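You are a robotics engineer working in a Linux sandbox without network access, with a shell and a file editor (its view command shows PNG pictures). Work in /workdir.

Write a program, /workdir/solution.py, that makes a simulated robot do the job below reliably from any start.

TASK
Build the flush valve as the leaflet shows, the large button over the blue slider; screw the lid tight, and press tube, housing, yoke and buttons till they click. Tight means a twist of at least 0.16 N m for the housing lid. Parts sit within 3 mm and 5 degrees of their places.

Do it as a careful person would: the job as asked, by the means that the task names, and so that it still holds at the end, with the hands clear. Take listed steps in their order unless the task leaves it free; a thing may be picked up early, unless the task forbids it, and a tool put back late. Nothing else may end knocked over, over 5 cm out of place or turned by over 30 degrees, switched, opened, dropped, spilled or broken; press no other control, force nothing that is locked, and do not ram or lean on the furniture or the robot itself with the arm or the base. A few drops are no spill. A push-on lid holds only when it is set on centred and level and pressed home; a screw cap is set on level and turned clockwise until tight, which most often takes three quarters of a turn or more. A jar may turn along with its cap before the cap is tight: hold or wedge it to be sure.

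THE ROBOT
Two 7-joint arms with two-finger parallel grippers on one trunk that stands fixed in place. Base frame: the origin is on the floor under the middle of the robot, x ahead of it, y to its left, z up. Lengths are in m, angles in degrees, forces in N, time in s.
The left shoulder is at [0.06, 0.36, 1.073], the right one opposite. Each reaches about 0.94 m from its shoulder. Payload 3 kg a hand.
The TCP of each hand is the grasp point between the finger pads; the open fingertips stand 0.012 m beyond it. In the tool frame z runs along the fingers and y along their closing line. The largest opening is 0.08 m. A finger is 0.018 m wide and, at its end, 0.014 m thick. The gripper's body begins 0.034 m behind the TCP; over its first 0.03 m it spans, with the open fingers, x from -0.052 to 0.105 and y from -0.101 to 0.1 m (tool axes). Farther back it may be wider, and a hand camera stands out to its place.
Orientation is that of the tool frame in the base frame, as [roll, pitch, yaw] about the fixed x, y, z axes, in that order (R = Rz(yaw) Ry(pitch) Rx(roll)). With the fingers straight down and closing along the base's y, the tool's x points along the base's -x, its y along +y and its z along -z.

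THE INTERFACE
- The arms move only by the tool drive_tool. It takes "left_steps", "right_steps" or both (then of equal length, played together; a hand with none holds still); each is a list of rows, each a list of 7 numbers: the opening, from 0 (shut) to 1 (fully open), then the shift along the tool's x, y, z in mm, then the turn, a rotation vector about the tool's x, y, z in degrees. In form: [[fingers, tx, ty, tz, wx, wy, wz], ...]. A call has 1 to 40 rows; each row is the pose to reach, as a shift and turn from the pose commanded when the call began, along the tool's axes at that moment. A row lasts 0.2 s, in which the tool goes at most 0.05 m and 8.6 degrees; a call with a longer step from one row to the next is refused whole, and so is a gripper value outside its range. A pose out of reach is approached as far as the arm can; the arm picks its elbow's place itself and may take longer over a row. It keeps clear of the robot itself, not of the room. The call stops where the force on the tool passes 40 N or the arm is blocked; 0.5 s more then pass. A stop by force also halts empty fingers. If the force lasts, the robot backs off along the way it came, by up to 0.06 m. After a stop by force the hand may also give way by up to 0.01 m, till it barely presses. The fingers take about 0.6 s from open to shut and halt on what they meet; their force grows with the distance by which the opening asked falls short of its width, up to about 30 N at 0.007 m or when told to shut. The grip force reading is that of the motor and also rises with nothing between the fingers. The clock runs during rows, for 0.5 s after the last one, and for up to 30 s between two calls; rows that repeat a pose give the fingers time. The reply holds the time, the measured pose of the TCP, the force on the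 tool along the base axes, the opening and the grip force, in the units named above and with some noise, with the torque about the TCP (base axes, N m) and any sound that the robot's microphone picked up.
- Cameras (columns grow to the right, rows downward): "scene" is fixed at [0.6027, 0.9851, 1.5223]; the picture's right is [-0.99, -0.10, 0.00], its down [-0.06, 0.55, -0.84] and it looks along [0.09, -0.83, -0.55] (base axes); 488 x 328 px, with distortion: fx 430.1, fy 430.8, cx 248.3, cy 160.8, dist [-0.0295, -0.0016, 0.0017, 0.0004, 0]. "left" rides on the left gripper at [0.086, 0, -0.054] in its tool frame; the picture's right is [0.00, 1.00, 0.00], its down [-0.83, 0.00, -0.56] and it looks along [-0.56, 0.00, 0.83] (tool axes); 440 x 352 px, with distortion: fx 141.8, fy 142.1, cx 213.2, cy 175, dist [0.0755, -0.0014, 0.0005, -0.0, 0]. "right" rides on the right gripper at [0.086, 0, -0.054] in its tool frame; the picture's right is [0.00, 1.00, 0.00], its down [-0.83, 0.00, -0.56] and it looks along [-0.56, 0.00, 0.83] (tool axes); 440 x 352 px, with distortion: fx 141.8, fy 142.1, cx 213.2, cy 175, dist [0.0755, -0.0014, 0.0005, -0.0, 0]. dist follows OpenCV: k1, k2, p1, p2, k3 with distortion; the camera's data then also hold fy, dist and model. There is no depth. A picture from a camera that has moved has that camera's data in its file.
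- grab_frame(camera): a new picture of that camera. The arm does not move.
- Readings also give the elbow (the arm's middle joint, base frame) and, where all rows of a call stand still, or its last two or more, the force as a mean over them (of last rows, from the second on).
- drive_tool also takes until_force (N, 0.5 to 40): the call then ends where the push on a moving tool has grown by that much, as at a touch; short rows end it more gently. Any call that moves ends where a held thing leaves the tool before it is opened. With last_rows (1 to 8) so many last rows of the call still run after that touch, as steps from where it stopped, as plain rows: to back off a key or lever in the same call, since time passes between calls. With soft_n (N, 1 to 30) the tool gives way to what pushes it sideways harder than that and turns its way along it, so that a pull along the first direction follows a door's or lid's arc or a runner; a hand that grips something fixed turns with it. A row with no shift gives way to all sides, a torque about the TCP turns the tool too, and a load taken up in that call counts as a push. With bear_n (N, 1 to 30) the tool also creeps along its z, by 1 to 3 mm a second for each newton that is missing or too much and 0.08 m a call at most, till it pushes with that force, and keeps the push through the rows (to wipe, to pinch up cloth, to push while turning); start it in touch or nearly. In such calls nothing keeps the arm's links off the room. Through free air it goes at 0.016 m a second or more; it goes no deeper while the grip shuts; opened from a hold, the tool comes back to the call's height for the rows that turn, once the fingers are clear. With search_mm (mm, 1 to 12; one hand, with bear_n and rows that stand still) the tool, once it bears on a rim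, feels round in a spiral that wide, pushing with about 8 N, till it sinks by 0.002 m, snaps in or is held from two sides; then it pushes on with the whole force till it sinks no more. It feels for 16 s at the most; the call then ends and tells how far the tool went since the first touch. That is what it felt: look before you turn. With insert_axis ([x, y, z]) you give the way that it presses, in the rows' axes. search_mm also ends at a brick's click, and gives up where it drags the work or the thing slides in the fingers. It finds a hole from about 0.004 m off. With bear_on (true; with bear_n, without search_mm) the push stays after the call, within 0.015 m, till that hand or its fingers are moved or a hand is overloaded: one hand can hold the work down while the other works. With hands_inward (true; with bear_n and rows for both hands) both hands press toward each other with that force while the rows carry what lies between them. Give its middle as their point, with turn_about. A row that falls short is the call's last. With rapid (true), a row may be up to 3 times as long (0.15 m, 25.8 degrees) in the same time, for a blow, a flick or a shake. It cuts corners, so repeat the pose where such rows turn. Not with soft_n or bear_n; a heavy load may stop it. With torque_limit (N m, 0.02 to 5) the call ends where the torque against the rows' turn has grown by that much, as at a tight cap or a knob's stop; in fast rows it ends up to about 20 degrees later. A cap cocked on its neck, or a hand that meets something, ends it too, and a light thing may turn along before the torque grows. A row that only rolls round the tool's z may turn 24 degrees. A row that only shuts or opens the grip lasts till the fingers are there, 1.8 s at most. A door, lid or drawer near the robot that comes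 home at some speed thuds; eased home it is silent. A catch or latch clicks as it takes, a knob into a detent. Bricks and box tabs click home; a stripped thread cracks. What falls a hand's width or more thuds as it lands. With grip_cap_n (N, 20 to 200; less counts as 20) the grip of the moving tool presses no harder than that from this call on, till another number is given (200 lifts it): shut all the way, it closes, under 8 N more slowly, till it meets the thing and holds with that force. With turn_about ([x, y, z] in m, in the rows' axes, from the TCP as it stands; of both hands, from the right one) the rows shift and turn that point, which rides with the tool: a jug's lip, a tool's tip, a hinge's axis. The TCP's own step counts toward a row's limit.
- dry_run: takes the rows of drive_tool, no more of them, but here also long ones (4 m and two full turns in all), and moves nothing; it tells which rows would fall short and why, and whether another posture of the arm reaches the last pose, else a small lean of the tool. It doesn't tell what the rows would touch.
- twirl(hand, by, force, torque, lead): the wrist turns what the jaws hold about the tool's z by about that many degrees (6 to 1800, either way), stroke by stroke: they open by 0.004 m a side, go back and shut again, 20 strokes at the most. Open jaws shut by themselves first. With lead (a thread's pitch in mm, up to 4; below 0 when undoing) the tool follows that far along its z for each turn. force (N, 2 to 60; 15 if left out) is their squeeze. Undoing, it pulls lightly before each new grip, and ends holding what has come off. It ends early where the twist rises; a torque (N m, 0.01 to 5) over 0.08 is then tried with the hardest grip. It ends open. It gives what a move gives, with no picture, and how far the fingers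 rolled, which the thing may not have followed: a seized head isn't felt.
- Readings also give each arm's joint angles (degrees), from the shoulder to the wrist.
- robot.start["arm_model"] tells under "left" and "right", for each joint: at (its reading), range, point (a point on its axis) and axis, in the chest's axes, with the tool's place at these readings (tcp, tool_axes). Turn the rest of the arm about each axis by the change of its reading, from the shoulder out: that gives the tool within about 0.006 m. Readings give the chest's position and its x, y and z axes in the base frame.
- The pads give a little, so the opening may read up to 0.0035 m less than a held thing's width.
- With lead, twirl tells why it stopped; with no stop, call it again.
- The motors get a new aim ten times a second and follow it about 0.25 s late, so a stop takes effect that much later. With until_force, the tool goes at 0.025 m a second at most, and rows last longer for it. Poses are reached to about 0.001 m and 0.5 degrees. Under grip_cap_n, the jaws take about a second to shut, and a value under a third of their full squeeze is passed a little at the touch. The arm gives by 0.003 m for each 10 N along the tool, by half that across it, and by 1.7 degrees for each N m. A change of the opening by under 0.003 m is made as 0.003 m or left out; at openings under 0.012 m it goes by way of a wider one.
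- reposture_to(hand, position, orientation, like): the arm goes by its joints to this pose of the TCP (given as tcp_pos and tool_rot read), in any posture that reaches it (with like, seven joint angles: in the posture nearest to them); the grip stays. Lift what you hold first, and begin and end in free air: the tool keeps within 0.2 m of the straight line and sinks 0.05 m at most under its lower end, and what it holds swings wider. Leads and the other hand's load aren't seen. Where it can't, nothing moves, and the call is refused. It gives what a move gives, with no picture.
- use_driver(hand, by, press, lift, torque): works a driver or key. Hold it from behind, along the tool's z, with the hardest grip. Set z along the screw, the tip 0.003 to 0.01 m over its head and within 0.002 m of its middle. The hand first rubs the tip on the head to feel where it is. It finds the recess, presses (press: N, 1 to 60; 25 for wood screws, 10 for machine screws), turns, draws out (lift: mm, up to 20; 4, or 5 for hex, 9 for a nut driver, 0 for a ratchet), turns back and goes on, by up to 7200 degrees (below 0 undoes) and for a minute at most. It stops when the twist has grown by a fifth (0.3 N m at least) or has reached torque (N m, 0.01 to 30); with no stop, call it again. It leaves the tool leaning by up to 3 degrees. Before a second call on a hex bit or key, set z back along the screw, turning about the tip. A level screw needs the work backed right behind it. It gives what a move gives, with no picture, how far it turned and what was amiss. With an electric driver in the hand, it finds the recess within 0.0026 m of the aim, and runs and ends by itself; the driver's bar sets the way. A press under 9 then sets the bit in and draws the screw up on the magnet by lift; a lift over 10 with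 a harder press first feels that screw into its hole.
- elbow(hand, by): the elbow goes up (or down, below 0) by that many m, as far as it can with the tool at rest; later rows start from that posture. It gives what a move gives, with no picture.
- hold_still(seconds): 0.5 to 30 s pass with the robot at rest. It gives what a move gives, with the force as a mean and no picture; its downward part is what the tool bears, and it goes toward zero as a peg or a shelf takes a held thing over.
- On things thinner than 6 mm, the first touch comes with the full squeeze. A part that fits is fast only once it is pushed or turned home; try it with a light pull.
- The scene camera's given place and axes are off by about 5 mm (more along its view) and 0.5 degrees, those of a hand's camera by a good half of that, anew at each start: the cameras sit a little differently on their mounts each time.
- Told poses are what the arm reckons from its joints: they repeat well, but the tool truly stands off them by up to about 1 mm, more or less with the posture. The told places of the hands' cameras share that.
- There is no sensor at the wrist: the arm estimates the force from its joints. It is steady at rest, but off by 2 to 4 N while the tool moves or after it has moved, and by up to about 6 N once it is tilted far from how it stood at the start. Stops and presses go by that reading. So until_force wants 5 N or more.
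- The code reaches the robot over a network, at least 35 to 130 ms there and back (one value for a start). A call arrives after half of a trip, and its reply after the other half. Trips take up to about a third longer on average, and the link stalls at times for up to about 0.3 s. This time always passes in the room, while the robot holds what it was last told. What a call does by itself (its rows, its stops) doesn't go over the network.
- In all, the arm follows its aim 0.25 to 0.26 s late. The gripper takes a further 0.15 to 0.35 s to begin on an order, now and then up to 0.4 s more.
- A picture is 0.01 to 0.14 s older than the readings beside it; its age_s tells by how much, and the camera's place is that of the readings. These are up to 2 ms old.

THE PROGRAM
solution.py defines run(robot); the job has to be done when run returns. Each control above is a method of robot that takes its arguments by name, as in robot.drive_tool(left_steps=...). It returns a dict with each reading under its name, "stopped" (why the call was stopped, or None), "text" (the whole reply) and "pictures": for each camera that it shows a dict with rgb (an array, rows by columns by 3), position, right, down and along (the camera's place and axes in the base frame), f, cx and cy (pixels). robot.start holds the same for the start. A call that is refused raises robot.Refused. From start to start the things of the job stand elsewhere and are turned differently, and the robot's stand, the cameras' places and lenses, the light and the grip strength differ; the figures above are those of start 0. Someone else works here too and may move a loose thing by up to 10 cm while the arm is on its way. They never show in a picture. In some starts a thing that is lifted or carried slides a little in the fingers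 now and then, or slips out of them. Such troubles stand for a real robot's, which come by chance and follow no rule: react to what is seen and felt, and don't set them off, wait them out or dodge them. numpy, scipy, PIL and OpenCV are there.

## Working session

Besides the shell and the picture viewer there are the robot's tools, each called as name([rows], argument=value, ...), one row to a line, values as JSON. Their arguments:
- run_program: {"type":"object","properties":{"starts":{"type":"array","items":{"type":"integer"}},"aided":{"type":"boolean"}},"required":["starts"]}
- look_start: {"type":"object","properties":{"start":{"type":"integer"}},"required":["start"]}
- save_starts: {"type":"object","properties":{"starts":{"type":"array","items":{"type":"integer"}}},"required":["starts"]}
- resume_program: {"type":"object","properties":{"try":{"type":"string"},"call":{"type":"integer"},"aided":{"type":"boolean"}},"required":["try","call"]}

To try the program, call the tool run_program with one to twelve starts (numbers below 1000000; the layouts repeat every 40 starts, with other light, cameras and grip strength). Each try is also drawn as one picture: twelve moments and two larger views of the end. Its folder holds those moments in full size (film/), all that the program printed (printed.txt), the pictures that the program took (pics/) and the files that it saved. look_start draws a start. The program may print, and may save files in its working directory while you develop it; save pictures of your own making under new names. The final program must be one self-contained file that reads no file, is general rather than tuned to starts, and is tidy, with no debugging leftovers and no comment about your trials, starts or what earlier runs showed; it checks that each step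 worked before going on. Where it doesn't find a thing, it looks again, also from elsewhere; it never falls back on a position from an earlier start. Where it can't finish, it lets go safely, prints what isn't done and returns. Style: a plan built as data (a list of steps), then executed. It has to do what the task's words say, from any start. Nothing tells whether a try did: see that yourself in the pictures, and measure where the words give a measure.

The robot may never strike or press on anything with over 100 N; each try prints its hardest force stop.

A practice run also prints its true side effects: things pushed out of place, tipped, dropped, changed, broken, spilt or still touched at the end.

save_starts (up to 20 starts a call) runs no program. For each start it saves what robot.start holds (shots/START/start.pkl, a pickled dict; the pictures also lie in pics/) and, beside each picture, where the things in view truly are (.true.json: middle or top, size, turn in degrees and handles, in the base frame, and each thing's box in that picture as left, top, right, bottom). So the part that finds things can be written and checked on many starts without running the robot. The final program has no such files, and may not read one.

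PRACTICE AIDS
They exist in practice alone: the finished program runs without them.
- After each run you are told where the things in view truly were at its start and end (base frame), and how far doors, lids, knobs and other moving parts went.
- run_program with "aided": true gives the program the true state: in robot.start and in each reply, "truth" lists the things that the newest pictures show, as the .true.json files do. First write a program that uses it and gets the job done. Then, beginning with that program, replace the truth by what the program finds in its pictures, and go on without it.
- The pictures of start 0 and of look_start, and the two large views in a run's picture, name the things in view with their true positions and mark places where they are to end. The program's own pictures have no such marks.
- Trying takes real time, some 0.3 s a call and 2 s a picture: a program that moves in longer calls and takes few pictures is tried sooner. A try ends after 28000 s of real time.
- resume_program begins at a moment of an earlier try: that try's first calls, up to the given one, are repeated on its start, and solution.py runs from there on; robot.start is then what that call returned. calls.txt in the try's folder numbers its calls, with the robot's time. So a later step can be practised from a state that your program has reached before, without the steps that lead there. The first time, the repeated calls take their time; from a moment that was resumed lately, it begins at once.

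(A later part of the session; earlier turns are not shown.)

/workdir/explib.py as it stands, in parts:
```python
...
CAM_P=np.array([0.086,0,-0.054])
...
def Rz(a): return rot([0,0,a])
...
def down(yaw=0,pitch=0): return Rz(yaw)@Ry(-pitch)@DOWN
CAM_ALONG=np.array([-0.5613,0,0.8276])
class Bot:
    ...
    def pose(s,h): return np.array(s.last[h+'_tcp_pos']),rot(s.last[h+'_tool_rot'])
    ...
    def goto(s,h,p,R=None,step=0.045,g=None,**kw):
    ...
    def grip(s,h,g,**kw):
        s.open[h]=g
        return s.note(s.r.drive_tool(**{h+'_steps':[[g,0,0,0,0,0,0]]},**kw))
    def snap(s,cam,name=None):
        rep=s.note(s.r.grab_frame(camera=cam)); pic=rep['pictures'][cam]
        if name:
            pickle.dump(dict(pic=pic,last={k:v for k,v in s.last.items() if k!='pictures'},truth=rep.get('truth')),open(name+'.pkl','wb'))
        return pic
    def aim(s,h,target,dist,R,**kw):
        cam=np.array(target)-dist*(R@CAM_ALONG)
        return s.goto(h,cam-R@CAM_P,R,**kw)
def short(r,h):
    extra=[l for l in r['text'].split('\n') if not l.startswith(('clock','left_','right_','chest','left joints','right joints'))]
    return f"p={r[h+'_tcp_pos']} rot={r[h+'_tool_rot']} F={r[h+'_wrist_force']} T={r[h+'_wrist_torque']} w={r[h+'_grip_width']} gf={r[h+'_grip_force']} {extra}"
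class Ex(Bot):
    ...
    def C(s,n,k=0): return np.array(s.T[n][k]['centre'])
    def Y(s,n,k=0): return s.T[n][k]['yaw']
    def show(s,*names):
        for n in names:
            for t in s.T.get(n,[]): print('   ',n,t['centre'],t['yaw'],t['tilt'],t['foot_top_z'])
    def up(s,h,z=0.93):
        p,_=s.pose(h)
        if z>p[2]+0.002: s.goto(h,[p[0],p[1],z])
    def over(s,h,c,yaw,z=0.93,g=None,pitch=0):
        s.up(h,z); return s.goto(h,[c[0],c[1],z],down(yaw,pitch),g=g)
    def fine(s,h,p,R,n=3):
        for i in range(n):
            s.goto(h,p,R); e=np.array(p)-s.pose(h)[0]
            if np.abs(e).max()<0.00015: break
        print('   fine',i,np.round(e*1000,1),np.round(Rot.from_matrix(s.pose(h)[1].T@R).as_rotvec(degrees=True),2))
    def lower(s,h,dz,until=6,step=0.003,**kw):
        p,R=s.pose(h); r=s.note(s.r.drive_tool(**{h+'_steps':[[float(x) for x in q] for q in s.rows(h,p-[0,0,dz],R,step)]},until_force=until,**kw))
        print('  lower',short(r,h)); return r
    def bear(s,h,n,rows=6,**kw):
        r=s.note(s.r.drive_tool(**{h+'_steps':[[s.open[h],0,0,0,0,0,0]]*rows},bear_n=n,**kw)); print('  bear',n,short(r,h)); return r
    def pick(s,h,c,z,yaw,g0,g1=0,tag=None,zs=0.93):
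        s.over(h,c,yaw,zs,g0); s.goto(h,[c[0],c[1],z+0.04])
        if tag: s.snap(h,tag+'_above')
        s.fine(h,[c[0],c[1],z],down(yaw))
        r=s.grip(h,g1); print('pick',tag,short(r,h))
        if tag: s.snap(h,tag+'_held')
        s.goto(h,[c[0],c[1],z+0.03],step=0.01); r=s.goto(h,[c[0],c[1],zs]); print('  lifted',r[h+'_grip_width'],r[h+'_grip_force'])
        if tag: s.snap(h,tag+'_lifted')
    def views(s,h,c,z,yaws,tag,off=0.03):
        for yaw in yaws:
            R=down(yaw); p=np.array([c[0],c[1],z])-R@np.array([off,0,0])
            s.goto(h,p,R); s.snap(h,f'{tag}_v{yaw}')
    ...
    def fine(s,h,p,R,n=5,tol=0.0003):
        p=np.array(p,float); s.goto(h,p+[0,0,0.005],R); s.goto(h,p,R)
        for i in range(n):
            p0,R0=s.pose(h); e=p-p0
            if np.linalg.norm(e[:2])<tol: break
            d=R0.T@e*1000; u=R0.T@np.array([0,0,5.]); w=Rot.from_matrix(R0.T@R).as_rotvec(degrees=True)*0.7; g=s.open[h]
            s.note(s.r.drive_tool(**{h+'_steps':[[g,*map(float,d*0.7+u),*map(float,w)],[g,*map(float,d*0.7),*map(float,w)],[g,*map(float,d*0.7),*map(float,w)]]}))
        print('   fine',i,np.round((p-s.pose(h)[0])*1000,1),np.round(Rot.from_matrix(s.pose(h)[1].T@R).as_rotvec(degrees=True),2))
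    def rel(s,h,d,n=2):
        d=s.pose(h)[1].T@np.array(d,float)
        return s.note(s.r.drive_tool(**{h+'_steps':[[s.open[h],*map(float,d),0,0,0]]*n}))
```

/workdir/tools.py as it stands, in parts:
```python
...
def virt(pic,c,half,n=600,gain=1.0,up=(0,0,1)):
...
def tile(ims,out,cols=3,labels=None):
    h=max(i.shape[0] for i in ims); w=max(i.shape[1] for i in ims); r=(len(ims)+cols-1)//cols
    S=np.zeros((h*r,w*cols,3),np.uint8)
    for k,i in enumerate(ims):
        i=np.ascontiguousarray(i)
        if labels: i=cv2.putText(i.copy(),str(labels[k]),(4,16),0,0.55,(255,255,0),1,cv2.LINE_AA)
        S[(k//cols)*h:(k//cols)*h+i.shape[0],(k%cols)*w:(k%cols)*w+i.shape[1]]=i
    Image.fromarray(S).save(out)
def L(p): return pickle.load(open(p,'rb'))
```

```bash
cd /workdir && cat tools.py && cat meas.py && ls runs && tail -30 runs/014_start2/printed.txt
```

```text
import numpy as np, cv2, json, pickle, sys
from PIL import Image
def up(path,out,box=None,s=4):
    im=Image.open(path).convert('RGB')
    if box: im=im.crop(box)
    im=im.resize((int(im.width*s),int(im.height*s)),Image.LANCZOS); im.save(out)
def sheet(paths,out,cols=3,s=1,box=None):
    ims=[Image.open(p).convert('RGB') for p in paths]
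    if box: ims=[i.crop(box) for i in ims]
    ims=[i.resize((int(i.width*s),int(i.height*s)),Image.LANCZOS) for i in ims]
    w=max(i.width for i in ims);h=max(i.height for i in ims)
    r=(len(ims)+cols-1)//cols
    S=Image.new('RGB',(w*cols,h*r))
    for k,i in enumerate(ims): S.paste(i,((k%cols)*w,(k//cols)*h))
    S.save(out)
def project(pic,P):
    P=np.asarray(P,float); d=P-np.asarray(pic['position'])
    z=d@np.asarray(pic['along']); x=d@np.asarray(pic['right'])/z; y=d@np.asarray(pic['down'])/z
    k1,k2,p1,p2,k3=pic['dist']; r2=x*x+y*y; g=1+k1*r2+k2*r2*r2+k3*r2**3
    xd=x*g+2*p1*x*y+p2*(r2+2*x*x); yd=y*g+p1*(r2+2*y*y)+2*p2*x*y
    return np.stack([pic['f']*xd+pic['cx'],pic['fy']*yd+pic['cy']],-1)
def ortho(pic,c,yaw,half,z,ppm=8000,grid=True,gain=1.0):
    n=int(2*half*ppm); u=(np.arange(n)-(n-1)/2)/ppm
    U,V=np.meshgrid(u,-u); a=np.radians(yaw)
    P=np.stack([c[0]+U*np.cos(a)-V*np.sin(a),c[1]+U*np.sin(a)+V*np.cos(a),np.full_like(U,z)],-1)
    uv=project(pic,P).astype(np.float32)
    im=cv2.remap(pic['rgb'],uv[...,0],uv[...,1],cv2.INTER_CUBIC)
    im=np.clip(im*gain,0,255).astype(np.uint8)
    if grid:
        for k in range(-int(half*100),int(half*100)+1):
            for j in range(-int(half*100),int(half*100)+1):
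                cv2.circle(im,(int(round((n-1)/2+k*0.01*ppm)),int(round((n-1)/2-j*0.01*ppm))),2 if (k or j) else 4,(255,0,255),-1)
    return im
def virt(pic,c,half,n=600,gain=1.0,up=(0,0,1)):
    o=np.asarray(pic['position']); a=np.asarray(c)-o; d=np.linalg.norm(a); a/=d
    up=np.array(up,float)
    if abs(a@up)>0.97: up=-np.asarray(pic['down'])
    r=np.cross(a,up); r/=np.linalg.norm(r); dn=np.cross(a,r)
    u=np.linspace(-half,half,n); U,V=np.meshgrid(u,u)
    P=np.asarray(c)+U[...,None]*r+V[...,None]*dn
    uv=project(pic,P).astype(np.float32)
    im=cv2.remap(pic['rgb'],uv[...,0],uv[...,1],cv2.INTER_CUBIC)
    return np.clip(im*gain,0,255).astype(np.uint8)
def tile(ims,out,cols=3,labels=None):
    h=max(i.shape[0] for i in ims); w=max(i.shape[1] for i in ims); r=(len(ims)+cols-1)//cols
    S=np.zeros((h*r,w*cols,3),np.uint8)
    for k,i in enumerate(ims):
        i=np.ascontiguousarray(i)
        if labels: i=cv2.putText(i.copy(),str(labels[k]),(4,16),0,0.55,(255,255,0),1,cv2.LINE_AA)
        S[(k//cols)*h:(k//cols)*h+i.shape[0],(k%cols)*w:(k%cols)*w+i.shape[1]]=i
    Image.fromarray(S).save(out)
def L(p): return pickle.load(open(p,'rb'))
import numpy as np, cv2, glob
from tools import *
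from scipy.optimize import least_squares
from scipy.spatial.transform import Rotation as Rot
def corr(pic,c):
    A=np.array([pic['right'],pic['down'],pic['along']]).T
    B=A@Rot.from_rotvec(c[3:6]).as_matrix()
    return {**pic,'position':np.asarray(pic['position'])+A@c[:3],'right':B[:,0],'down':B[:,1],'along':B[:,2]}
def ring(r,z,a0=0,a1=360,n=60,c=(0,0)):
    a=np.radians(np.linspace(a0,a1,n,endpoint=False))
    return np.stack([c[0]+r*np.cos(a),c[1]+r*np.sin(a),z+0*a],1),np.stack([-np.sin(a),np.cos(a),0*a],1)
def seg(a,b,n=10):
    a=np.array(a,float);b=np.array(b,float);t=np.linspace(0.12,0.88,n)[:,None]
    return a+(b-a)*t,np.tile((b-a)/np.linalg.norm(b-a),(n,1))
def rect(cx,cy,sx,sy,z,n=10):
    c=[(cx-sx/2,cy-sy/2,z),(cx+sx/2,cy-sy/2,z),(cx+sx/2,cy+sy/2,z),(cx-sx/2,cy+sy/2,z)]
    return cat([seg(c[i],c[(i+1)%4],n) for i in range(4)])
def cat(l): return np.concatenate([x[0] for x in l]),np.concatenate([x[1] for x in l])
def place(m,x,y,yaw,z=0.74):
    R=Rot.from_euler('z',yaw,degrees=True).as_matrix()
    return m[0]@R.T+[x,y,z],m[1]@R.T
def edges(pic,P,T,w):
    uv=project(pic,P); t=project(pic,P+T*1e-4)-uv; t/=np.linalg.norm(t,axis=1)[:,None]; n=np.stack([-t[:,1],t[:,0]],1)
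    s=np.arange(-w-1,w+1.01,0.25)
    im=cv2.GaussianBlur(pic['rgb'].astype(np.float32),(0,0),0.6)
    prof=0
    for k in(-1,0,1):
        q=(uv[:,None]+n[:,None]*s[None,:,None]+t[:,None]*k).astype(np.float32)
        prof=prof+cv2.remap(im,q[...,0],q[...,1],cv2.INTER_CUBIC)/3
    g=np.linalg.norm(prof[:,4:]-prof[:,:-4],axis=2); s=s[2:-2]
    i=np.clip(np.argmax(g*np.exp(-0.5*(s/w)**2),1),1,len(s)-2); r=np.arange(len(i))
    for _ in range(3): i=np.clip(i+(g[r,i+1]>g[r,i])-1*(g[r,i-1]>g[r,i]),1,len(s)-2)
    a,b,c=g[r,i-1],g[r,i],g[r,i+1]
    d=s[i]+0.25*np.clip(0.5*(a-c)/(a-2*b+c-1e-9),-1,1)
    ok=(b>5)&(b>=a)&(b>=c)&(uv[:,0]>3)&(uv[:,0]<436)&(uv[:,1]>3)&(uv[:,1]<310)
    return uv+n*d[:,None],n,ok*np.minimum(1,b/15)
def fit(items,p0,free,ws=(6,4,3,2,1.5,1.5),verbose=True):
    p=dict(p0)
    def cam(pic,p): return corr(pic,np.array([p[f'c{i}'] for i in range(6)]))
    for w in ws:
        obs=[edges(cam(pic,p),*m(p),w) for pic,m in items]
        def res(x):
            q={**p,**dict(zip(free,x))}
            return np.concatenate([((project(cam(pic,q),m(q)[0])-o[0])*o[1]).sum(1)*o[2] for (pic,m),o in zip(items,obs)])
        sol=least_squares(res,[p[k] for k in free],loss='cauchy',f_scale=max(0.3,w/5),x_scale='jac')
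        p.update(zip(free,sol.x))
    if verbose: print('med',np.median(np.abs(sol.fun[sol.fun!=0])).round(3),{k:round(float(p[k])*(1 if 'yaw' in k else 1000),2) for k in free})
    return p
def overlay(pic,m,c,half,n=500,gain=1.3):
    s=4; im=cv2.resize(np.clip(pic['rgb']*gain,0,255).astype(np.uint8),None,fx=s,fy=s,interpolation=cv2.INTER_CUBIC)
    for u in project(pic,m[0]): cv2.circle(im,(int((u[0]+.5)*s),int((u[1]+.5)*s)),1,(255,0,255),-1)
    return virt({**pic,'rgb':im,'f':pic['f']*s,'fy':pic['fy']*s,'cx':(pic['cx']+.5)*s-.5,'cy':(pic['cy']+.5)*s-.5},c,half,n)
003_start15
004_start5
005_start4
006_start2
007_start2
008_start2
009_start2
010_start2
011_start2
012_start2
013_start2
014_start2
  lifted 0.0075 33.9
   fine 4 [-0.4 -0.3 -0.4] [0.  0.2 0.2]
    guide post [0.725, -0.043, 0.865] -41.0 0 [0.825, 0.905]
    guide post [0.776, -0.36, 0.788] -102.0 0 [0.748, 0.828]
  lower p=[0.7251, -0.042, 0.8761] rot=[-180.0, 0.2, -130.8] F=[-2.0, 0.1, 0.8] T=[0.02, -0.25, -0.04] w=0.0075 gf=34.3 ['stops so far: 1, the hardest at 40 N', "stopped in row 15 (right hand): the force on the tool changed by as much as was asked; the commanded pose now lies on the row's line, as far along as the tool got"]
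    guide post [0.725, -0.043, 0.844] -41.0 0 [0.804, 0.884]
    guide post [0.776, -0.36, 0.788] -102.0 0 [0.748, 0.828]
  bear 8 p=[0.7256, -0.0425, 0.8759] rot=[-179.9, 0.5, -132.1] F=[-0.2, 2.8, 6.9] T=[0.01, -0.19, 0.03] w=0.0075 gf=34.1 ['the right tool went since the first touch: [0.0003, -0.0006, -0.0001]', 'stops so far: 1, the hardest at 40 N']
    guide post [0.726, -0.043, 0.844] -42.0 0 [0.804, 0.884]
    guide post [0.776, -0.36, 0.788] -102.0 0 [0.748, 0.828]
    valve housing [0.698, -0.074, 0.819] -132.0 0 [0.774, 0.864]
    guide post [0.726, -0.045, 0.844] -41.0 0 [0.804, 0.884]
    guide post [0.776, -0.36, 0.788] -102.0 0 [0.748, 0.828]
    valve housing [0.698, -0.075, 0.819] -132.0 0 [0.774, 0.864]
   fine 3 [0.2 0.1 0. ] [ 0.1 -0.   0.1]
pick post1 p=[0.7759, -0.3601, 0.82] rot=[179.9, 0.0, 168.1] F=[-1.4, -0.3, 0.7] T=[-0.06, -0.22, 0.0] w=0.0075 gf=34.2 ['stops so far: 1, the hardest at 40 N']
  lifted 0.0075 34.0
   fine 0 [ 0.1  0.1 -0.5] [0.1 0.1 0. ]
    guide post [0.726, -0.045, 0.844] -41.0 0 [0.804, 0.884]
    guide post [0.672, -0.104, 0.866] -41.0 0 [0.825, 0.906]
  lower p=[0.6712, -0.104, 0.8887] rot=[179.8, 0.1, -131.0] F=[-1.6, -0.2, 0.9] T=[-0.02, -0.19, 0.01] w=0.0075 gf=33.9 ['stops so far: 1, the hardest at 40 N', "stopped in row 8 (right hand): the force on the tool changed by as much as was asked; the commanded pose now lies on the row's line, as far along as the tool got"]
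    guide post [0.726, -0.045, 0.844] -41.0 0 [0.804, 0.884]
    guide post [0.672, -0.104, 0.857] -41.0 0 [0.817, 0.897]
  bear 8 p=[0.6713, -0.1027, 0.876] rot=[180.0, -0.2, -131.1] F=[-0.7, 0.1, 0.3] T=[-0.06, -0.17, -0.01] w=0.0075 gf=34.4 ['the right tool went since the first touch: [0.0, 0.0015, -0.0126]', 'stops so far: 1, the hardest at 40 N', 'stopped in row 6 (right hand): it sank and bears again, or is held from two sides; the commanded pose is now the measured one']
    guide post [0.727, -0.044, 0.844] -41.0 0 [0.804, 0.884]
    guide post [0.672, -0.103, 0.844] -41.0 0 [0.804, 0.884]
    valve housing [0.699, -0.073, 0.819] -132.0 0 [0.774, 0.864]
    guide post [0.727, -0.044, 0.844] -41.0 0 [0.804, 0.884]
    guide post [0.671, -0.103, 0.844] -41.0 0 [0.804, 0.884]
    valve housing [0.699, -0.073, 0.819] -132.0 0 [0.774, 0.864]
```

View /workdir/start0/pics/000_scene.png

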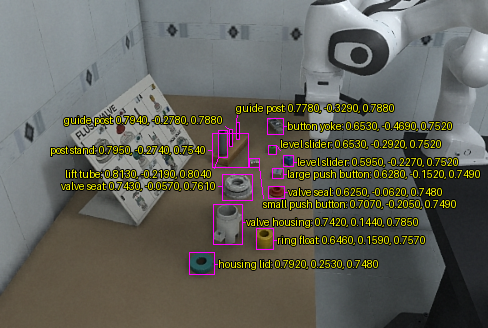

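```bash
cd /workdir && ls runs/014_start2 runs/014_start2/film tmp | head -120; cat shots/2/pics/000_scene.true.json | head -c 5000
```

```text
runs/014_start2:
asm2_v-41.0.pkl
asm2_v139.0.pkl
asm2_v49.0.pkl
calls.txt
film
film.png
pics
post0_above.pkl
post0_done.pkl
post0_down.pkl
post0_down2.pkl
post0_held.pkl
post0_lifted.pkl
post0_pre.pkl
post1_above.pkl
post1_done.pkl
post1_down.pkl
post1_down2.pkl
post1_held.pkl
post1_lifted.pkl
post1_pre.pkl
post_v-12.0.pkl
post_v168.0.pkl
post_v78.0.pkl
printed.txt
solution.py

runs/014_start2/film:
00_340s.png
01_360s.png
02_379s.png
03_379s.png
04_399s.png
05_411s.png
06_435s.png
07_458s.png
08_483s.png
09_483s.png
10_509s.png
11_516s.png

tmp:
a.png
b.png
c.png
cal5r.pkl
{"time_s": 0.0, "things": [{"name": "valve seat", "centre": [0.687, -0.066, 0.761], "size": [0.088, 0.088, 0.043], "yaw": -89.0, "tilt": 0, "foot_top_z": [0.74, 0.783], "box": [227, 175, 264, 211]}, {"name": "valve seal", "centre": [0.606, 0.05, 0.748], "size": [0.048, 0.048, 0.016], "yaw": -57.0, "tilt": 0, "foot_top_z": [0.74, 0.756], "box": [205, 233, 226, 254]}, {"name": "ring float", "centre": [0.69, 0.191, 0.757], "size": [0.044, 0.044, 0.034], "yaw": -74.0, "tilt": 0, "foot_top_z": [0.74, 0.774]}, {"name": "guide post", "centre": [0.788, -0.308, 0.788], "size": [0.008, 0.008, 0.08], "yaw": -102.0, "tilt": 0, "foot_top_z": [0.748, 0.828], "box": [313, 106, 321, 120]}, {"name": "level slider", "centre": [0.694, -0.166, 0.752], "size": [0.02, 0.026, 0.024], "yaw": -70.0, "tilt": 0, "foot_top_z": [0.74, 0.764], "box": [275, 166, 288, 181]}, {"name": "guide post", "centre": [0.776, -0.36, 0.788], "size": [0.008, 0.008, 0.08], "yaw": -102.0, "tilt": 0, "foot_top_z": [0.748, 0.828], "box": [334, 101, 343, 117]}, {"name": "level slider", "centre": [0.609, -0.202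, 0.752], "size": [0.02, 0.026, 0.024], "yaw": -71.0, "tilt": 0, "foot_top_z": [0.74, 0.764], "box": [303, 190, 318, 206]}, {"name": "lift tube", "centre": [0.801, -0.247, 0.804], "size": [0.032, 0.032, 0.096], "yaw": -102.0, "tilt": 0, "foot_top_z": [0.756, 0.852], "box": [286, 103, 301, 128]}, {"name": "valve housing", "centre": [0.688, 0.056, 0.785], "size": [0.101, 0.058, 0.09], "yaw": -89.0, "tilt": 0, "foot_top_z": [0.74, 0.83], "box": [176, 193, 220, 224]}, {"name": "housing lid", "centre": [0.808, 0.183, 0.748], "size": [0.058, 0.058, 0.016], "yaw": -110.0, "tilt": 0, "foot_top_z": [0.74, 0.756], "box": [122, 178, 144, 191]}, {"name": "button yoke", "centre": [0.598, -0.432, 0.752], "size": [0.1, 0.036, 0.025], "yaw": -87.0, "tilt": 0, "foot_top_z": [0.74, 0.765], "box": [373, 158, 397, 179]}, {"name": "large push button", "centre": [0.772, -0.112, 0.749], "size": [0.032, 0.029, 0.018], "yaw": -67.0, "tilt": 0, "foot_top_z": [0.74, 0.758], "box": [241, 147, 257, 164]}, {"name": "small push button", "centre": [0.644, -0.325, 0.749], "size": [0.021, 0.029, 0.018], "yaw": -87.0, "tilt": 0, "foot_top_z": [0.74, 0.758], "box": [340, 159, 354, 173]}, {"name": "post stand", "centre": [0.789, -0.304, 0.754], "size": [0.17, 0.06, 0.028], "yaw": -102.0, "tilt": 0, "foot_top_z": [0.74, 0.768], "box": [278, 102, 349, 140]}]}
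```

```bash
cd /workdir && ls runs/003_start15 runs/003_start15/pics | head -60; cat e1.py; ls pics
```

```text
runs/003_start15:
all.pkl
calls.txt
film
film.png
p00.pkl
p01.pkl
p02.pkl
p03.pkl
p10.pkl
p11.pkl
p12.pkl
p13.pkl
p20.pkl
p21.pkl
p22.pkl
p23.pkl
pics
printed.txt
solution.py

runs/003_start15/pics:
000_left.json
000_left.png
000_right.json
000_right.png
000_scene.json
000_scene.png
003_left.json
003_left.png
006_left.json
006_left.png
008_left.json
008_left.png
010_left.json
010_left.png
012_left.json
012_left.png
014_left.json
014_left.png
016_left.json
016_left.png
019_left.json
019_left.png
021_left.json
021_left.png
023_left.json
023_left.png
025_left.json
025_left.png
027_left.json
027_left.png
029_left.json
029_left.png
def run(robot):
    b=Bot(robot)
    print([m for m in dir(robot) if not m.startswith('_')])
    print(robot.start.get('truth'))
    b.goto('right',[0.45,-0.45,1.05],down())
    up=np.array([np.sin(np.radians(35)),0,np.cos(np.radians(35))])
    o=np.array([0.8635,0.006,0.74])
    R=down(0,20)
    r=b.aim('left',o+up*0.17,0.30,R,g=1.0); print(r['text'])
    b.snap('left','all')
    for j,v in enumerate([0.24,0.15,0.065]):
        for i,y in enumerate([0.15,0.05,-0.05,-0.15]):
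            t=o+up*v+[0,y,0]
            if j==2: R=down(0,5)
            d=0.135 if j<2 else 0.17
            b.aim('left',t,d,R)
            b.snap('left',f'p{j}{i}')
```

View /workdir/runs/014_start2/film.png

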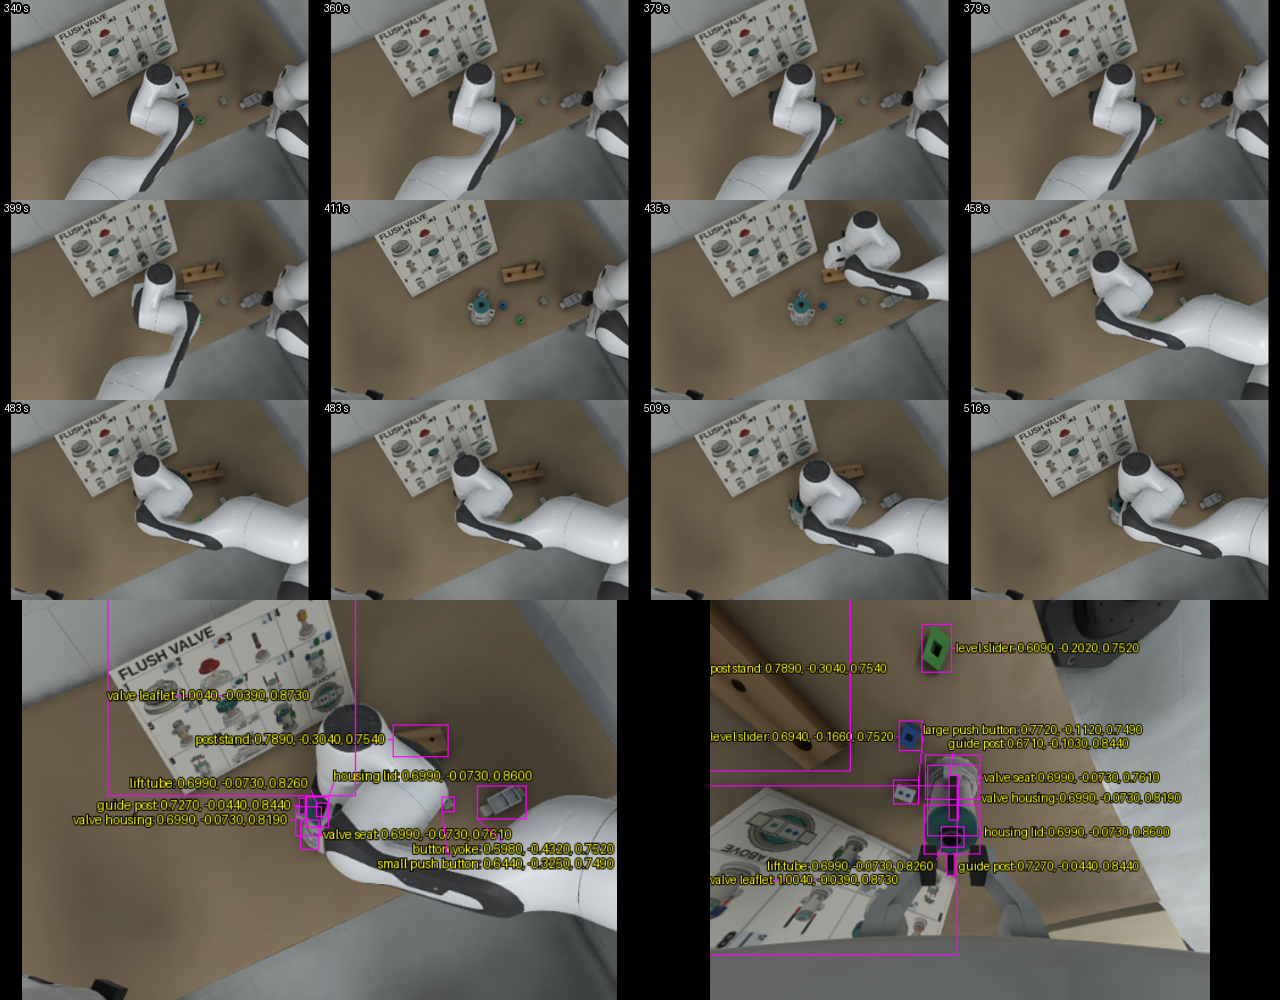

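```bash
cd /workdir && python3 -c "
from tools import *
ims=[]
up_=np.array([np.sin(np.radians(35)),0,np.cos(np.radians(35))]); o=np.array([0.8635,0.006,0.74])
for j,v in enumerate([0.24,0.15,0.065]):
    for i,y in enumerate([0.15,0.05,-0.05,-0.15]):
        d=L(f'runs/003_start15/p{j}{i}.pkl'); ims.append(virt(d['pic'],o+up_*v+[0,y,0],0.062,380,1.3))
tile(ims,'tmp/a.png',4)"
```

```text
(no output)
```

View /workdir/tmp/a.png

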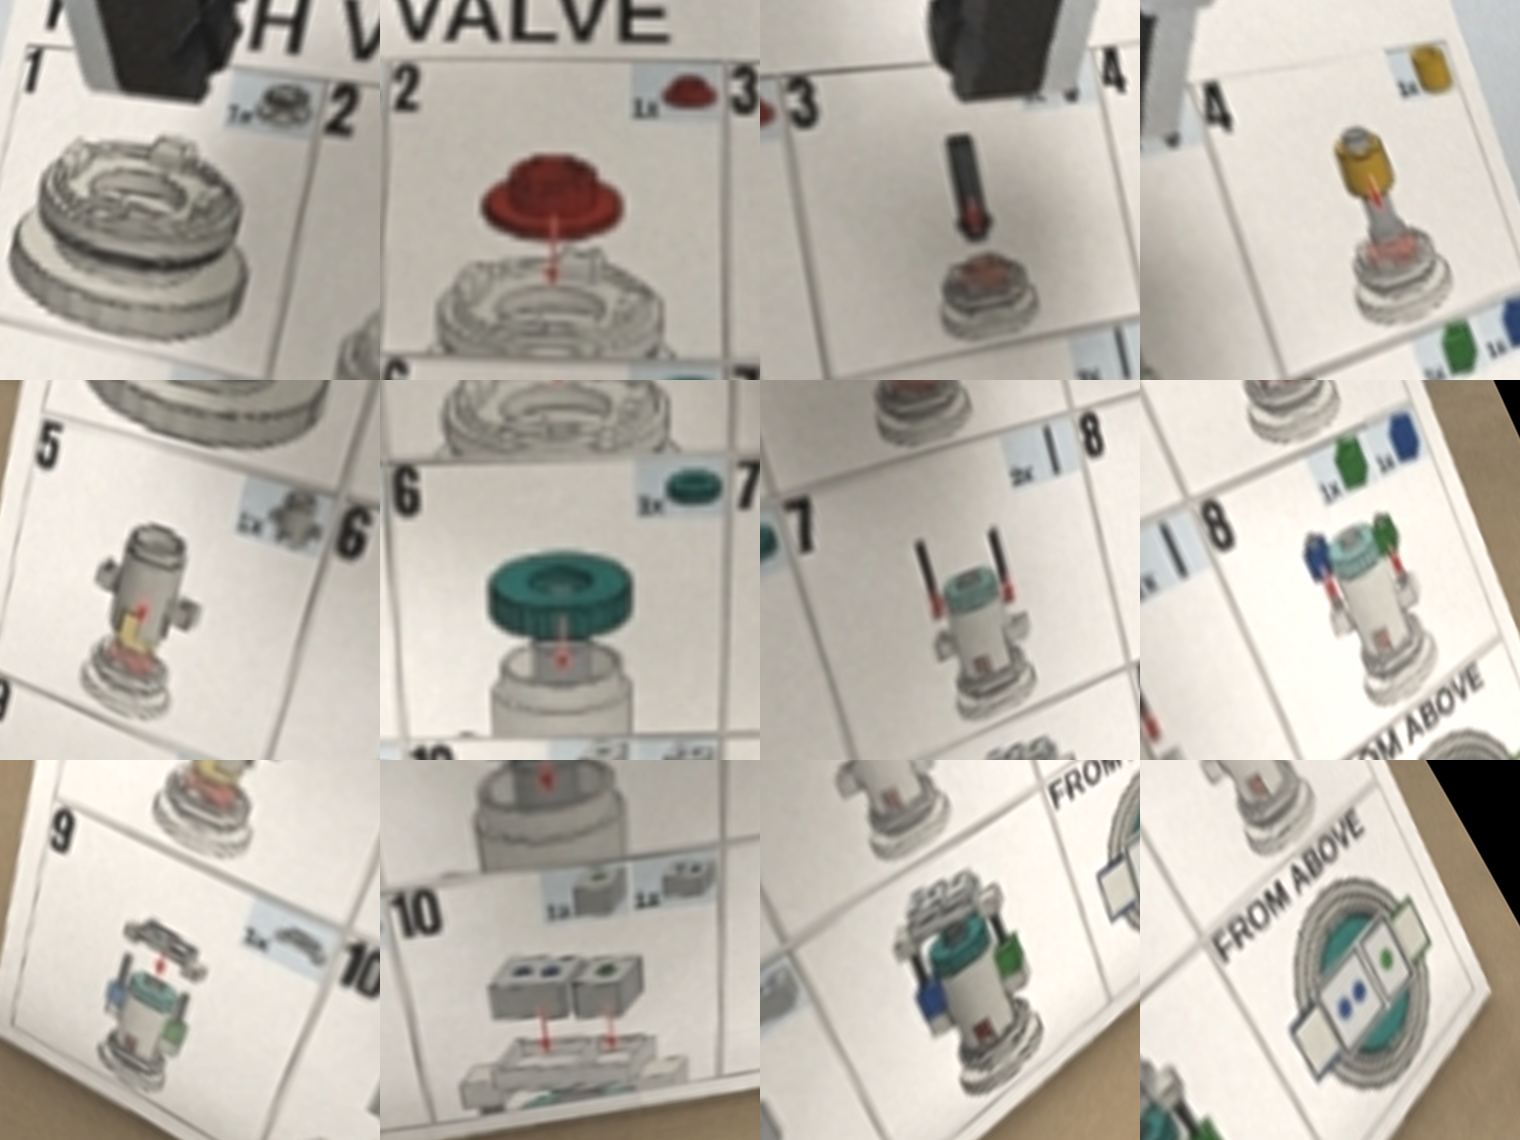

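```bash
cd /workdir && cat > e10.py <<'EOF'
def run(robot):
    b=Ex(robot); h='right'; b.open[h]=0.25; b.open['left']=0.9
    b.up(h,0.96)
    b.over(h,[0.65,-0.2],90,0.96,g=1); b.snap(h,'sl_over'); b.show('level slider','valve housing')
    sl=sorted(b.T['level slider'],key=lambda t:-t['centre'][0])
    for k,sgn in enumerate((-1,1)):
        c=sl[k]['centre']; sy=sl[k]['yaw']+180
        b.pick(h,c,0.769,sy,0.55,0,f'sl{k}',zs=0.96)
        b.over(h,[0.699,-0.073],48,0.97); b.snap(h,f'sl{k}_over'); b.show('valve housing','guide post')
        S=b.C('valve housing'); hy=b.Y('valve housing'); u=Rz(hy)@np.array([0.0407,0,0]); ty=hy+180
        t=S+sgn*u; b.over(h,t,ty,0.94); b.fine(h,[t[0],t[1],0.917],down(ty)); b.snap(h,f'sl{k}_pre'); b.show('guide post','level slider')
        b.lower(h,0.016,step=0.002); b.snap(h,f'sl{k}_down'); b.show('level slider')
        if b.pose(h)[0][2]>0.906:
            b.bear(h,8,search_mm=2); b.show('guide post','valve housing','level slider')
        b.lower(h,b.pose(h)[0][2]-0.853,step=0.003); b.snap(h,f'sl{k}_down2'); b.show('level slider','guide post')
        print(short(b.grip(h,0.45),h)); b.up(h,0.93); b.snap(h,f'sl{k}_done'); b.show('level slider','valve housing')
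    b.over(h,[0.6,-0.42],90,0.96,g=1); b.snap(h,'yoke_over')
    c=b.C('button yoke'); yy=b.Y('button yoke')+180
    b.pick(h,c,0.757,yy,0.7,0,'yoke',zs=0.96)
    b.over(h,[0.699,-0.073],48,0.96); b.snap(h,'yoke_at'); b.show('valve housing','guide post','button yoke')
    S=b.C('valve housing'); hy=b.Y('valve housing'); ty=hy+180
    b.fine(h,[S[0],S[1],0.906],down(ty)); b.snap(h,'yoke_pre'); b.show('guide post','button yoke')
    b.lower(h,0.02,step=0.002); b.snap(h,'yoke_down'); b.show('button yoke','guide post')
EOF
cat explib.py e10.py > solution.py
```

```text
(no output)
```

resume_program(try="014_start2", call=395, aided=true)

```text
start 2: the program ran to its end; ended at 625 s after 97 calls; force stops 0; side effects: valve yoke is still touched; picture: runs/015_start2/film.png
truly, at the start (base frame, m): valve seat middle [0.687, -0.066, 0.761], turned -89.0 degrees; valve seal middle [0.606, 0.05, 0.748], turned -57.0 degrees; ring float middle [0.69, 0.191, 0.757], turned -74.0 degrees; guide post middle [0.788, -0.308, 0.788], turned -102.0 degrees; level slider middle [0.694, -0.166, 0.752], turned -70.0 degrees; guide post middle [0.776, -0.36, 0.788], turned -102.0 degrees; level slider middle [0.609, -0.202, 0.752], turned -71.0 degrees; lift tube middle [0.801, -0.247, 0.804], turned -102.0 degrees; valve housing middle [0.688, 0.056, 0.785], turned -89.0 degrees; housing lid middle [0.808, 0.183, 0.748], turned -110.0 degrees; button yoke middle [0.598, -0.432, 0.752], turned -87.0 degrees; large push button middle [0.772, -0.112, 0.749], turned -67.0 degrees; small push button middle [0.644, -0.325, 0.749], turned -87.0 degrees; post stand middle [0.789, -0.304, 0.754], turned -102.0 degrees
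truly, at the end (base frame, m): valve seat middle [0.701, -0.075, 0.762], turned -133.0 degrees; valve seal middle [0.7, -0.075, 0.782], turned -102.0 degrees; guide post middle [0.728, -0.045, 0.844], turned -43.0 degrees; level slider middle [0.729, -0.045, 0.83], turned -133.0 degrees; guide post middle [0.673, -0.105, 0.844], turned -43.0 degrees; level slider middle [0.673, -0.105, 0.83], turned -133.0 degrees; lift tube middle [0.7, -0.075, 0.826], turned -145.0 degrees; valve housing middle [0.7, -0.075, 0.819], turned -133.0 degrees; housing lid middle [0.7, -0.075, 0.86], turned -142.0 degrees; button yoke middle [0.7, -0.075, 0.889], turned -133.0 degrees; large push button middle [0.772, -0.112, 0.749], turned -67.0 degrees; small push button middle [0.644, -0.325, 0.749], turned -87.0 degrees; post stand middle [0.789, -0.304, 0.754], turned -102.0 degrees; valve leaflet middle [1.004, -0.039, 0.873], turned -83.0 degrees
27, -0.045, 0.844] -43.0 0 [0.804, 0.884]
    guide post [0.671, -0.105, 0.844] -41.0 0 [0.804, 0.884]
    level slider [0.727, -0.045, 0.83] -133.0 0 [0.818, 0.842]
    level slider [0.672, -0.105, 0.9] -133.0 0 [0.888, 0.912]
  lower p=[0.6714, -0.1046, 0.9012] rot=[-180.0, 0.0, -132.6] F=[-0.8, 0.3, 0.8] T=[-0.03, -0.16, 0.01] w=0.0251 gf=33.5 ['stops so far: 1, the hardest at 40 N']
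    level slider [0.727, -0.045, 0.83] -133.0 0 [0.818, 0.842]
    level slider [0.672, -0.104, 0.885] -133.0 0 [0.872, 0.897]
  lower p=[0.6708, -0.1051, 0.8521] rot=[-180.0, 0.0, -132.6] F=[-1.6, -0.7, 0.8] T=[0.05, -0.29, -0.06] w=0.0251 gf=34.0 ['stops so far: 1, the hardest at 40 N']
    level slider [0.727, -0.045, 0.83] -133.0 0 [0.818, 0.842]
    level slider [0.672, -0.105, 0.836] -133.0 0 [0.823, 0.848]
    guide post [0.727, -0.045, 0.844] -43.0 0 [0.804, 0.884]
    guide post [0.672, -0.105, 0.844] -43.0 0 [0.804, 0.884]
p=[0.6708, -0.1051, 0.8524] rot=[-180.0, 0.0, -132.6] F=[-1.5, -0.6, 1.0] T=[0.04, -0.27, -0.06] w=0.0361 gf=0.0 ['stops so far: 1, the hardest at 40 N']
    level slider [0.727, -0.045, 0.83] -133.0 0 [0.818, 0.842]
    level slider [0.672, -0.105, 0.83] -133.0 0 [0.818, 0.842]
    valve housing [0.699, -0.075, 0.819] -133.0 0 [0.774, 0.864]
   fine 4 [-0.2  0.3 -0.2] [-0.   0.3 -0.1]
pick yoke p=[0.5985, -0.432, 0.7574] rot=[179.8, 0.0, -87.1] F=[-1.6, 0.8, 0.7] T=[0.0, -0.21, -0.05] w=0.0356 gf=34.4 ['stops so far: 1, the hardest at 40 N']
  lifted 0.0359 34.3
    valve housing [0.699, -0.075, 0.819] -133.0 0 [0.774, 0.864]
    guide post [0.727, -0.045, 0.844] -43.0 0 [0.804, 0.884]
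    guide post [0.672, -0.105, 0.844] -43.0 0 [0.804, 0.884]
    button yoke [0.7, -0.073, 0.956] -132.0 1 [0.943, 0.969]
   fine 4 [0.3 0.2 0.2] [-0.1 -0.  -0.4]
    guide post [0.727, -0.045, 0.844] -43.0 0 [0.804, 0.884]
    guide post [0.672, -0.105, 0.844] -43.0 0 [0.804, 0.884]
    button yoke [0.7, -0.075, 0.901] -133.0 0 [0.888, 0.914]
  lower p=[0.6992, -0.0749, 0.8935] rot=[180.0, -0.1, -133.4] F=[-1.5, -0.4, -1.4] T=[-0.03, -0.13, -0.02] w=0.0359 gf=33.7 ['heard: snap', 'stops so far: 1, the hardest at 40 N', "stopped in row 10 (right hand): the force on the tool changed by as much as was asked; the commanded pose now lies on the row's line, as far along as the tool got"]
    button yoke [0.7, -0.075, 0.889] -133.0 0 [0.876, 0.902]
    guide post [0.728, -0.045, 0.844] -43.0 0 [0.804, 0.884]
    guide post [0.673, -0.105, 0.844] -43.0 0 [0.804, 0.884]
```

```bash
cd /workdir && cat runs/015_start2/printed.txt | cut -c1-260; tail -3 runs/015_start2/calls.txt | cut -c1-300
```

```text
    level slider [0.694, -0.166, 0.752] -70.0 0 [0.74, 0.764]
    level slider [0.609, -0.202, 0.752] -71.0 0 [0.74, 0.764]
    valve housing [0.699, -0.073, 0.819] -132.0 0 [0.774, 0.864]
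   fine 4 [-0.7 -0.4 -2.8] [-0.2  0.6 -0. ]
pick sl0 p=[0.6948, -0.166, 0.7719] rot=[179.9, 0.4, -69.8] F=[-3.9, 0.9, 15.8] T=[0.66, 0.1, 0.05] w=0.0249 gf=34.4 ['stops so far: 1, the hardest at 40 N']
goto right [ 0.694 -0.166  0.799] stopped None err [0.0019 0.0009 0.0099]
  lifted 0.0249 34.1
    valve housing [0.699, -0.075, 0.819] -133.0 0 [0.774, 0.864]
    guide post [0.727, -0.045, 0.844] -42.0 0 [0.804, 0.884]
    guide post [0.671, -0.105, 0.844] -41.0 0 [0.804, 0.884]
   fine 1 [-0.1 -0.  -0.5] [ 0.   0.  -0.2]
    guide post [0.727, -0.045, 0.844] -42.0 0 [0.804, 0.884]
    guide post [0.671, -0.105, 0.844] -41.0 0 [0.804, 0.884]
    level slider [0.727, -0.045, 0.898] -133.0 0 [0.885, 0.91]
    level slider [0.609, -0.202, 0.752] -71.0 0 [0.74, 0.764]
  lower p=[0.7269, -0.045, 0.9004] rot=[180.0, 0.0, -133.2] F=[0.0, 0.3, 1.0] T=[-0.03, -0.02, 0.07] w=0.0249 gf=34.2 ['stops so far: 1, the hardest at 40 N']
    level slider [0.728, -0.045, 0.881] -133.0 0 [0.869, 0.893]
    level slider [0.609, -0.202, 0.752] -71.0 0 [0.74, 0.764]
  lower p=[0.7267, -0.0443, 0.8534] rot=[-179.9, 0.0, -133.2] F=[-0.6, 1.9, 0.7] T=[-0.25, -0.04, 0.02] w=0.0249 gf=33.1 ['stops so far: 1, the hardest at 40 N']
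    level slider [0.728, -0.045, 0.834] -133.0 0 [0.822, 0.846]
    level slider [0.609, -0.202, 0.752] -71.0 0 [0.74, 0.764]
    guide post [0.727, -0.045, 0.844] -42.0 0 [0.804, 0.884]
    guide post [0.671, -0.105, 0.844] -41.0 0 [0.804, 0.884]
p=[0.7267, -0.0443, 0.8535] rot=[180.0, 0.0, -133.2] F=[-0.6, 1.9, 0.6] T=[-0.26, -0.04, 0.03] w=0.0359 gf=0.1 ['stops so far: 1, the hardest at 40 N']
    level slider [0.727, -0.045, 0.83] -133.0 0 [0.818, 0.842]
    level slider [0.609, -0.202, 0.752] -71.0 0 [0.74, 0.764]
    valve housing [0.699, -0.075, 0.819] -133.0 0 [0.774, 0.864]
   fine 4 [0.1 0.1 0.3] [-0.   0.   0.2]
pick sl1 p=[0.6089, -0.2021, 0.7687] rot=[-180.0, 0.0, -70.8] F=[-0.6, 0.4, 0.4] T=[-0.1, -0.11, 0.05] w=0.0251 gf=34.3 ['stops so far: 1, the hardest at 40 N']
  lifted 0.0251 34.2
    valve housing [0.699, -0.075, 0.819] -133.0 0 [0.774, 0.864]
    guide post [0.727, -0.045, 0.844] -43.0 0 [0.804, 0.884]
    guide post [0.671, -0.105, 0.844] -41.0 0 [0.804, 0.884]
   fine 4 [ 0.1 -0.1  0. ] [-0.   0.   0.4]
    guide post [0.727, -0.045, 0.844] -43.0 0 [0.804, 0.884]
    guide post [0.671, -0.105, 0.844] -41.0 0 [0.804, 0.884]
    level slider [0.727, -0.045, 0.83] -133.0 0 [0.818, 0.842]
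    level slider [0.672, -0.105, 0.9] -133.0 0 [0.888, 0.912]
  lower p=[0.6714, -0.1046, 0.9012] rot=[-180.0, 0.0, -132.6] F=[-0.8, 0.3, 0.8] T=[-0.03, -0.16, 0.01] w=0.0251 gf=33.5 ['stops so far: 1, the hardest at 40 N']
    level slider [0.727, -0.045, 0.83] -133.0 0 [0.818, 0.842]
    level slider [0.672, -0.104, 0.885] -133.0 0 [0.872, 0.897]
  lower p=[0.6708, -0.1051, 0.8521] rot=[-180.0, 0.0, -132.6] F=[-1.6, -0.7, 0.8] T=[0.05, -0.29, -0.06] w=0.0251 gf=34.0 ['stops so far: 1, the hardest at 40 N']
    level slider [0.727, -0.045, 0.83] -133.0 0 [0.818, 0.842]
    level slider [0.672, -0.105, 0.836] -133.0 0 [0.823, 0.848]
    guide post [0.727, -0.045, 0.844] -43.0 0 [0.804, 0.884]
    guide post [0.672, -0.105, 0.844] -43.0 0 [0.804, 0.884]
p=[0.6708, -0.1051, 0.8524] rot=[-180.0, 0.0, -132.6] F=[-1.5, -0.6, 1.0] T=[0.04, -0.27, -0.06] w=0.0361 gf=0.0 ['stops so far: 1, the hardest at 40 N']
    level slider [0.727, -0.045, 0.83] -133.0 0 [0.818, 0.842]
    level slider [0.672, -0.105, 0.83] -133.0 0 [0.818, 0.842]
    valve housing [0.699, -0.075, 0.819] -133.0 0 [0.774, 0.864]
   fine 4 [-0.2  0.3 -0.2] [-0.   0.3 -0.1]
pick yoke p=[0.5985, -0.432, 0.7574] rot=[179.8, 0.0, -87.1] F=[-1.6, 0.8, 0.7] T=[0.0, -0.21, -0.05] w=0.0356 gf=34.4 ['stops so far: 1, the hardest at 40 N']
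  lifted 0.0359 34.3
    valve housing [0.699, -0.075, 0.819] -133.0 0 [0.774, 0.864]
    guide post [0.727, -0.045, 0.844] -43.0 0 [0.804, 0.884]
    guide post [0.672, -0.105, 0.844] -43.0 0 [0.804, 0.884]
    button yoke [0.7, -0.073, 0.956] -132.0 1 [0.943, 0.969]
   fine 4 [0.3 0.2 0.2] [-0.1 -0.  -0.4]
    guide post [0.727, -0.045, 0.844] -43.0 0 [0.804, 0.884]
    guide post [0.672, -0.105, 0.844] -43.0 0 [0.804, 0.884]
    button yoke [0.7, -0.075, 0.901] -133.0 0 [0.888, 0.914]
  lower p=[0.6992, -0.0749, 0.8935] rot=[180.0, -0.1, -133.4] F=[-1.5, -0.4, -1.4] T=[-0.03, -0.13, -0.02] w=0.0359 gf=33.7 ['heard: snap', 'stops so far: 1, the hardest at 40 N', "stopped in row 10 (right hand): the force on the tool changed by as much as was
    button yoke [0.7, -0.075, 0.889] -133.0 0 [0.876, 0.902]
    guide post [0.728, -0.045, 0.844] -43.0 0 [0.804, 0.884]
    guide post [0.673, -0.105, 0.844] -43.0 0 [0.804, 0.884]
490 622.1 s grab_frame
491 624.7 s drive_tool
492 624.9 s grab_frame
```

```bash
cd /workdir && cat > e11.py <<'EOF'
def run(robot):
    b=Ex(robot); h='right'; b.open[h]=0; b.open['left']=0.9
    b.lower(h,0.012,until=18,step=0.002); b.snap(h,'yoke_pressed'); b.show('button yoke','guide post')
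    p,R=b.pose(h); b.goto(h,[p[0],p[1],0.894]); print(short(b.last,h))
    b.goto(h,[p[0]-0.06,p[1]+0.05,0.894],step=0.005); print(short(b.last,h))
    b.grip(h,0.7); b.up(h,0.95); b.snap(h,'yoke_done'); b.show('button yoke','valve seat','valve housing')
    S=b.C('valve housing'); ty=b.Y('valve housing')+180
    b.grip(h,1); b.views(h,S,0.94,[ty+90,ty,ty-90,ty],'asm3',off=0.02)
    for name,tag,off in (('large push button','large',-0.0135),('small push button','small',0.0175)):
        b.over(h,[0.7,-0.2],90,0.97,g=1); b.snap(h,tag+'_over')
        c=b.C(name); by=b.Y(name)+180
        b.pick(h,c,0.763,by,0.6,0,tag,zs=0.97)
        b.over(h,S,ty,0.96); b.snap(h,tag+'_at'); b.show('button yoke',name)
        S=b.C('button yoke'); hy=b.Y('button yoke'); t=S+Rz(hy)@np.array([off,0,0]); ty=hy+180
        b.fine(h,[t[0],t[1],0.930],down(ty)); b.snap(h,tag+'_pre'); b.show('button yoke',name)
        b.lower(h,0.018,step=0.001); b.snap(h,tag+'_down'); b.show('button yoke',name)
        if b.pose(h)[0][2]>0.922:
            b.bear(h,8,search_mm=3); b.snap(h,tag+'_down2'); b.show('button yoke',name); b.rel(h,[0,0,2])
        print(short(b.grip(h,0.5),h)); b.up(h,0.935); b.snap(h,tag+'_left'); b.show('button yoke',name)
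        b.grip(h,0); b.lower(h,0.03,until=6,step=0.002); b.snap(h,tag+'_touch'); b.show('button yoke',name)
        b.lower(h,0.012,until=18,step=0.001); b.snap(h,tag+'_press'); b.show('button yoke',name)
        b.up(h,0.95); b.grip(h,1); b.snap(h,tag+'_done'); b.show('button yoke',name)
    S=b.C('button yoke'); b.views(h,S,0.94,[ty+90,ty,ty-90],'asm4',off=0.02)
    b.up(h,1.0); b.goto(h,[0.55,-0.2,1.05],down(0))
    R=Rz(-90)@down(0,50)
    b.aim('left',[0.55,-0.2,1.13],0.3,R)
    for yaw in (0,45,90,135,180,135,45,-45,-90):
        b.goto(h,[0.55,-0.2,1.05],down(yaw)); b.snap('left',f'hand_{yaw}')
    b.grip(h,0); b.goto(h,[0.55,-0.2,1.05],down(90)); b.snap('left','hand_shut')
EOF
cat explib.py e11.py > solution.py
python3 - <<'EOF'
exec(open('/workdir/explib.py').read())
R=Rz(-90)@down(0,50); cam=np.array([0.55,-0.2,1.13])-0.3*(R@CAM_ALONG); print(R@CAM_ALONG,cam,cam-R@CAM_P,R[:,2])
EOF
```

```text
[ 2.20884437e-16 -9.94775066e-01 -1.01990280e-01] [0.55       0.09843252 1.16059708] [0.55       0.00178639 1.19176638] [ 1.70096036e-16 -7.66044443e-01 -6.42787610e-01]
```

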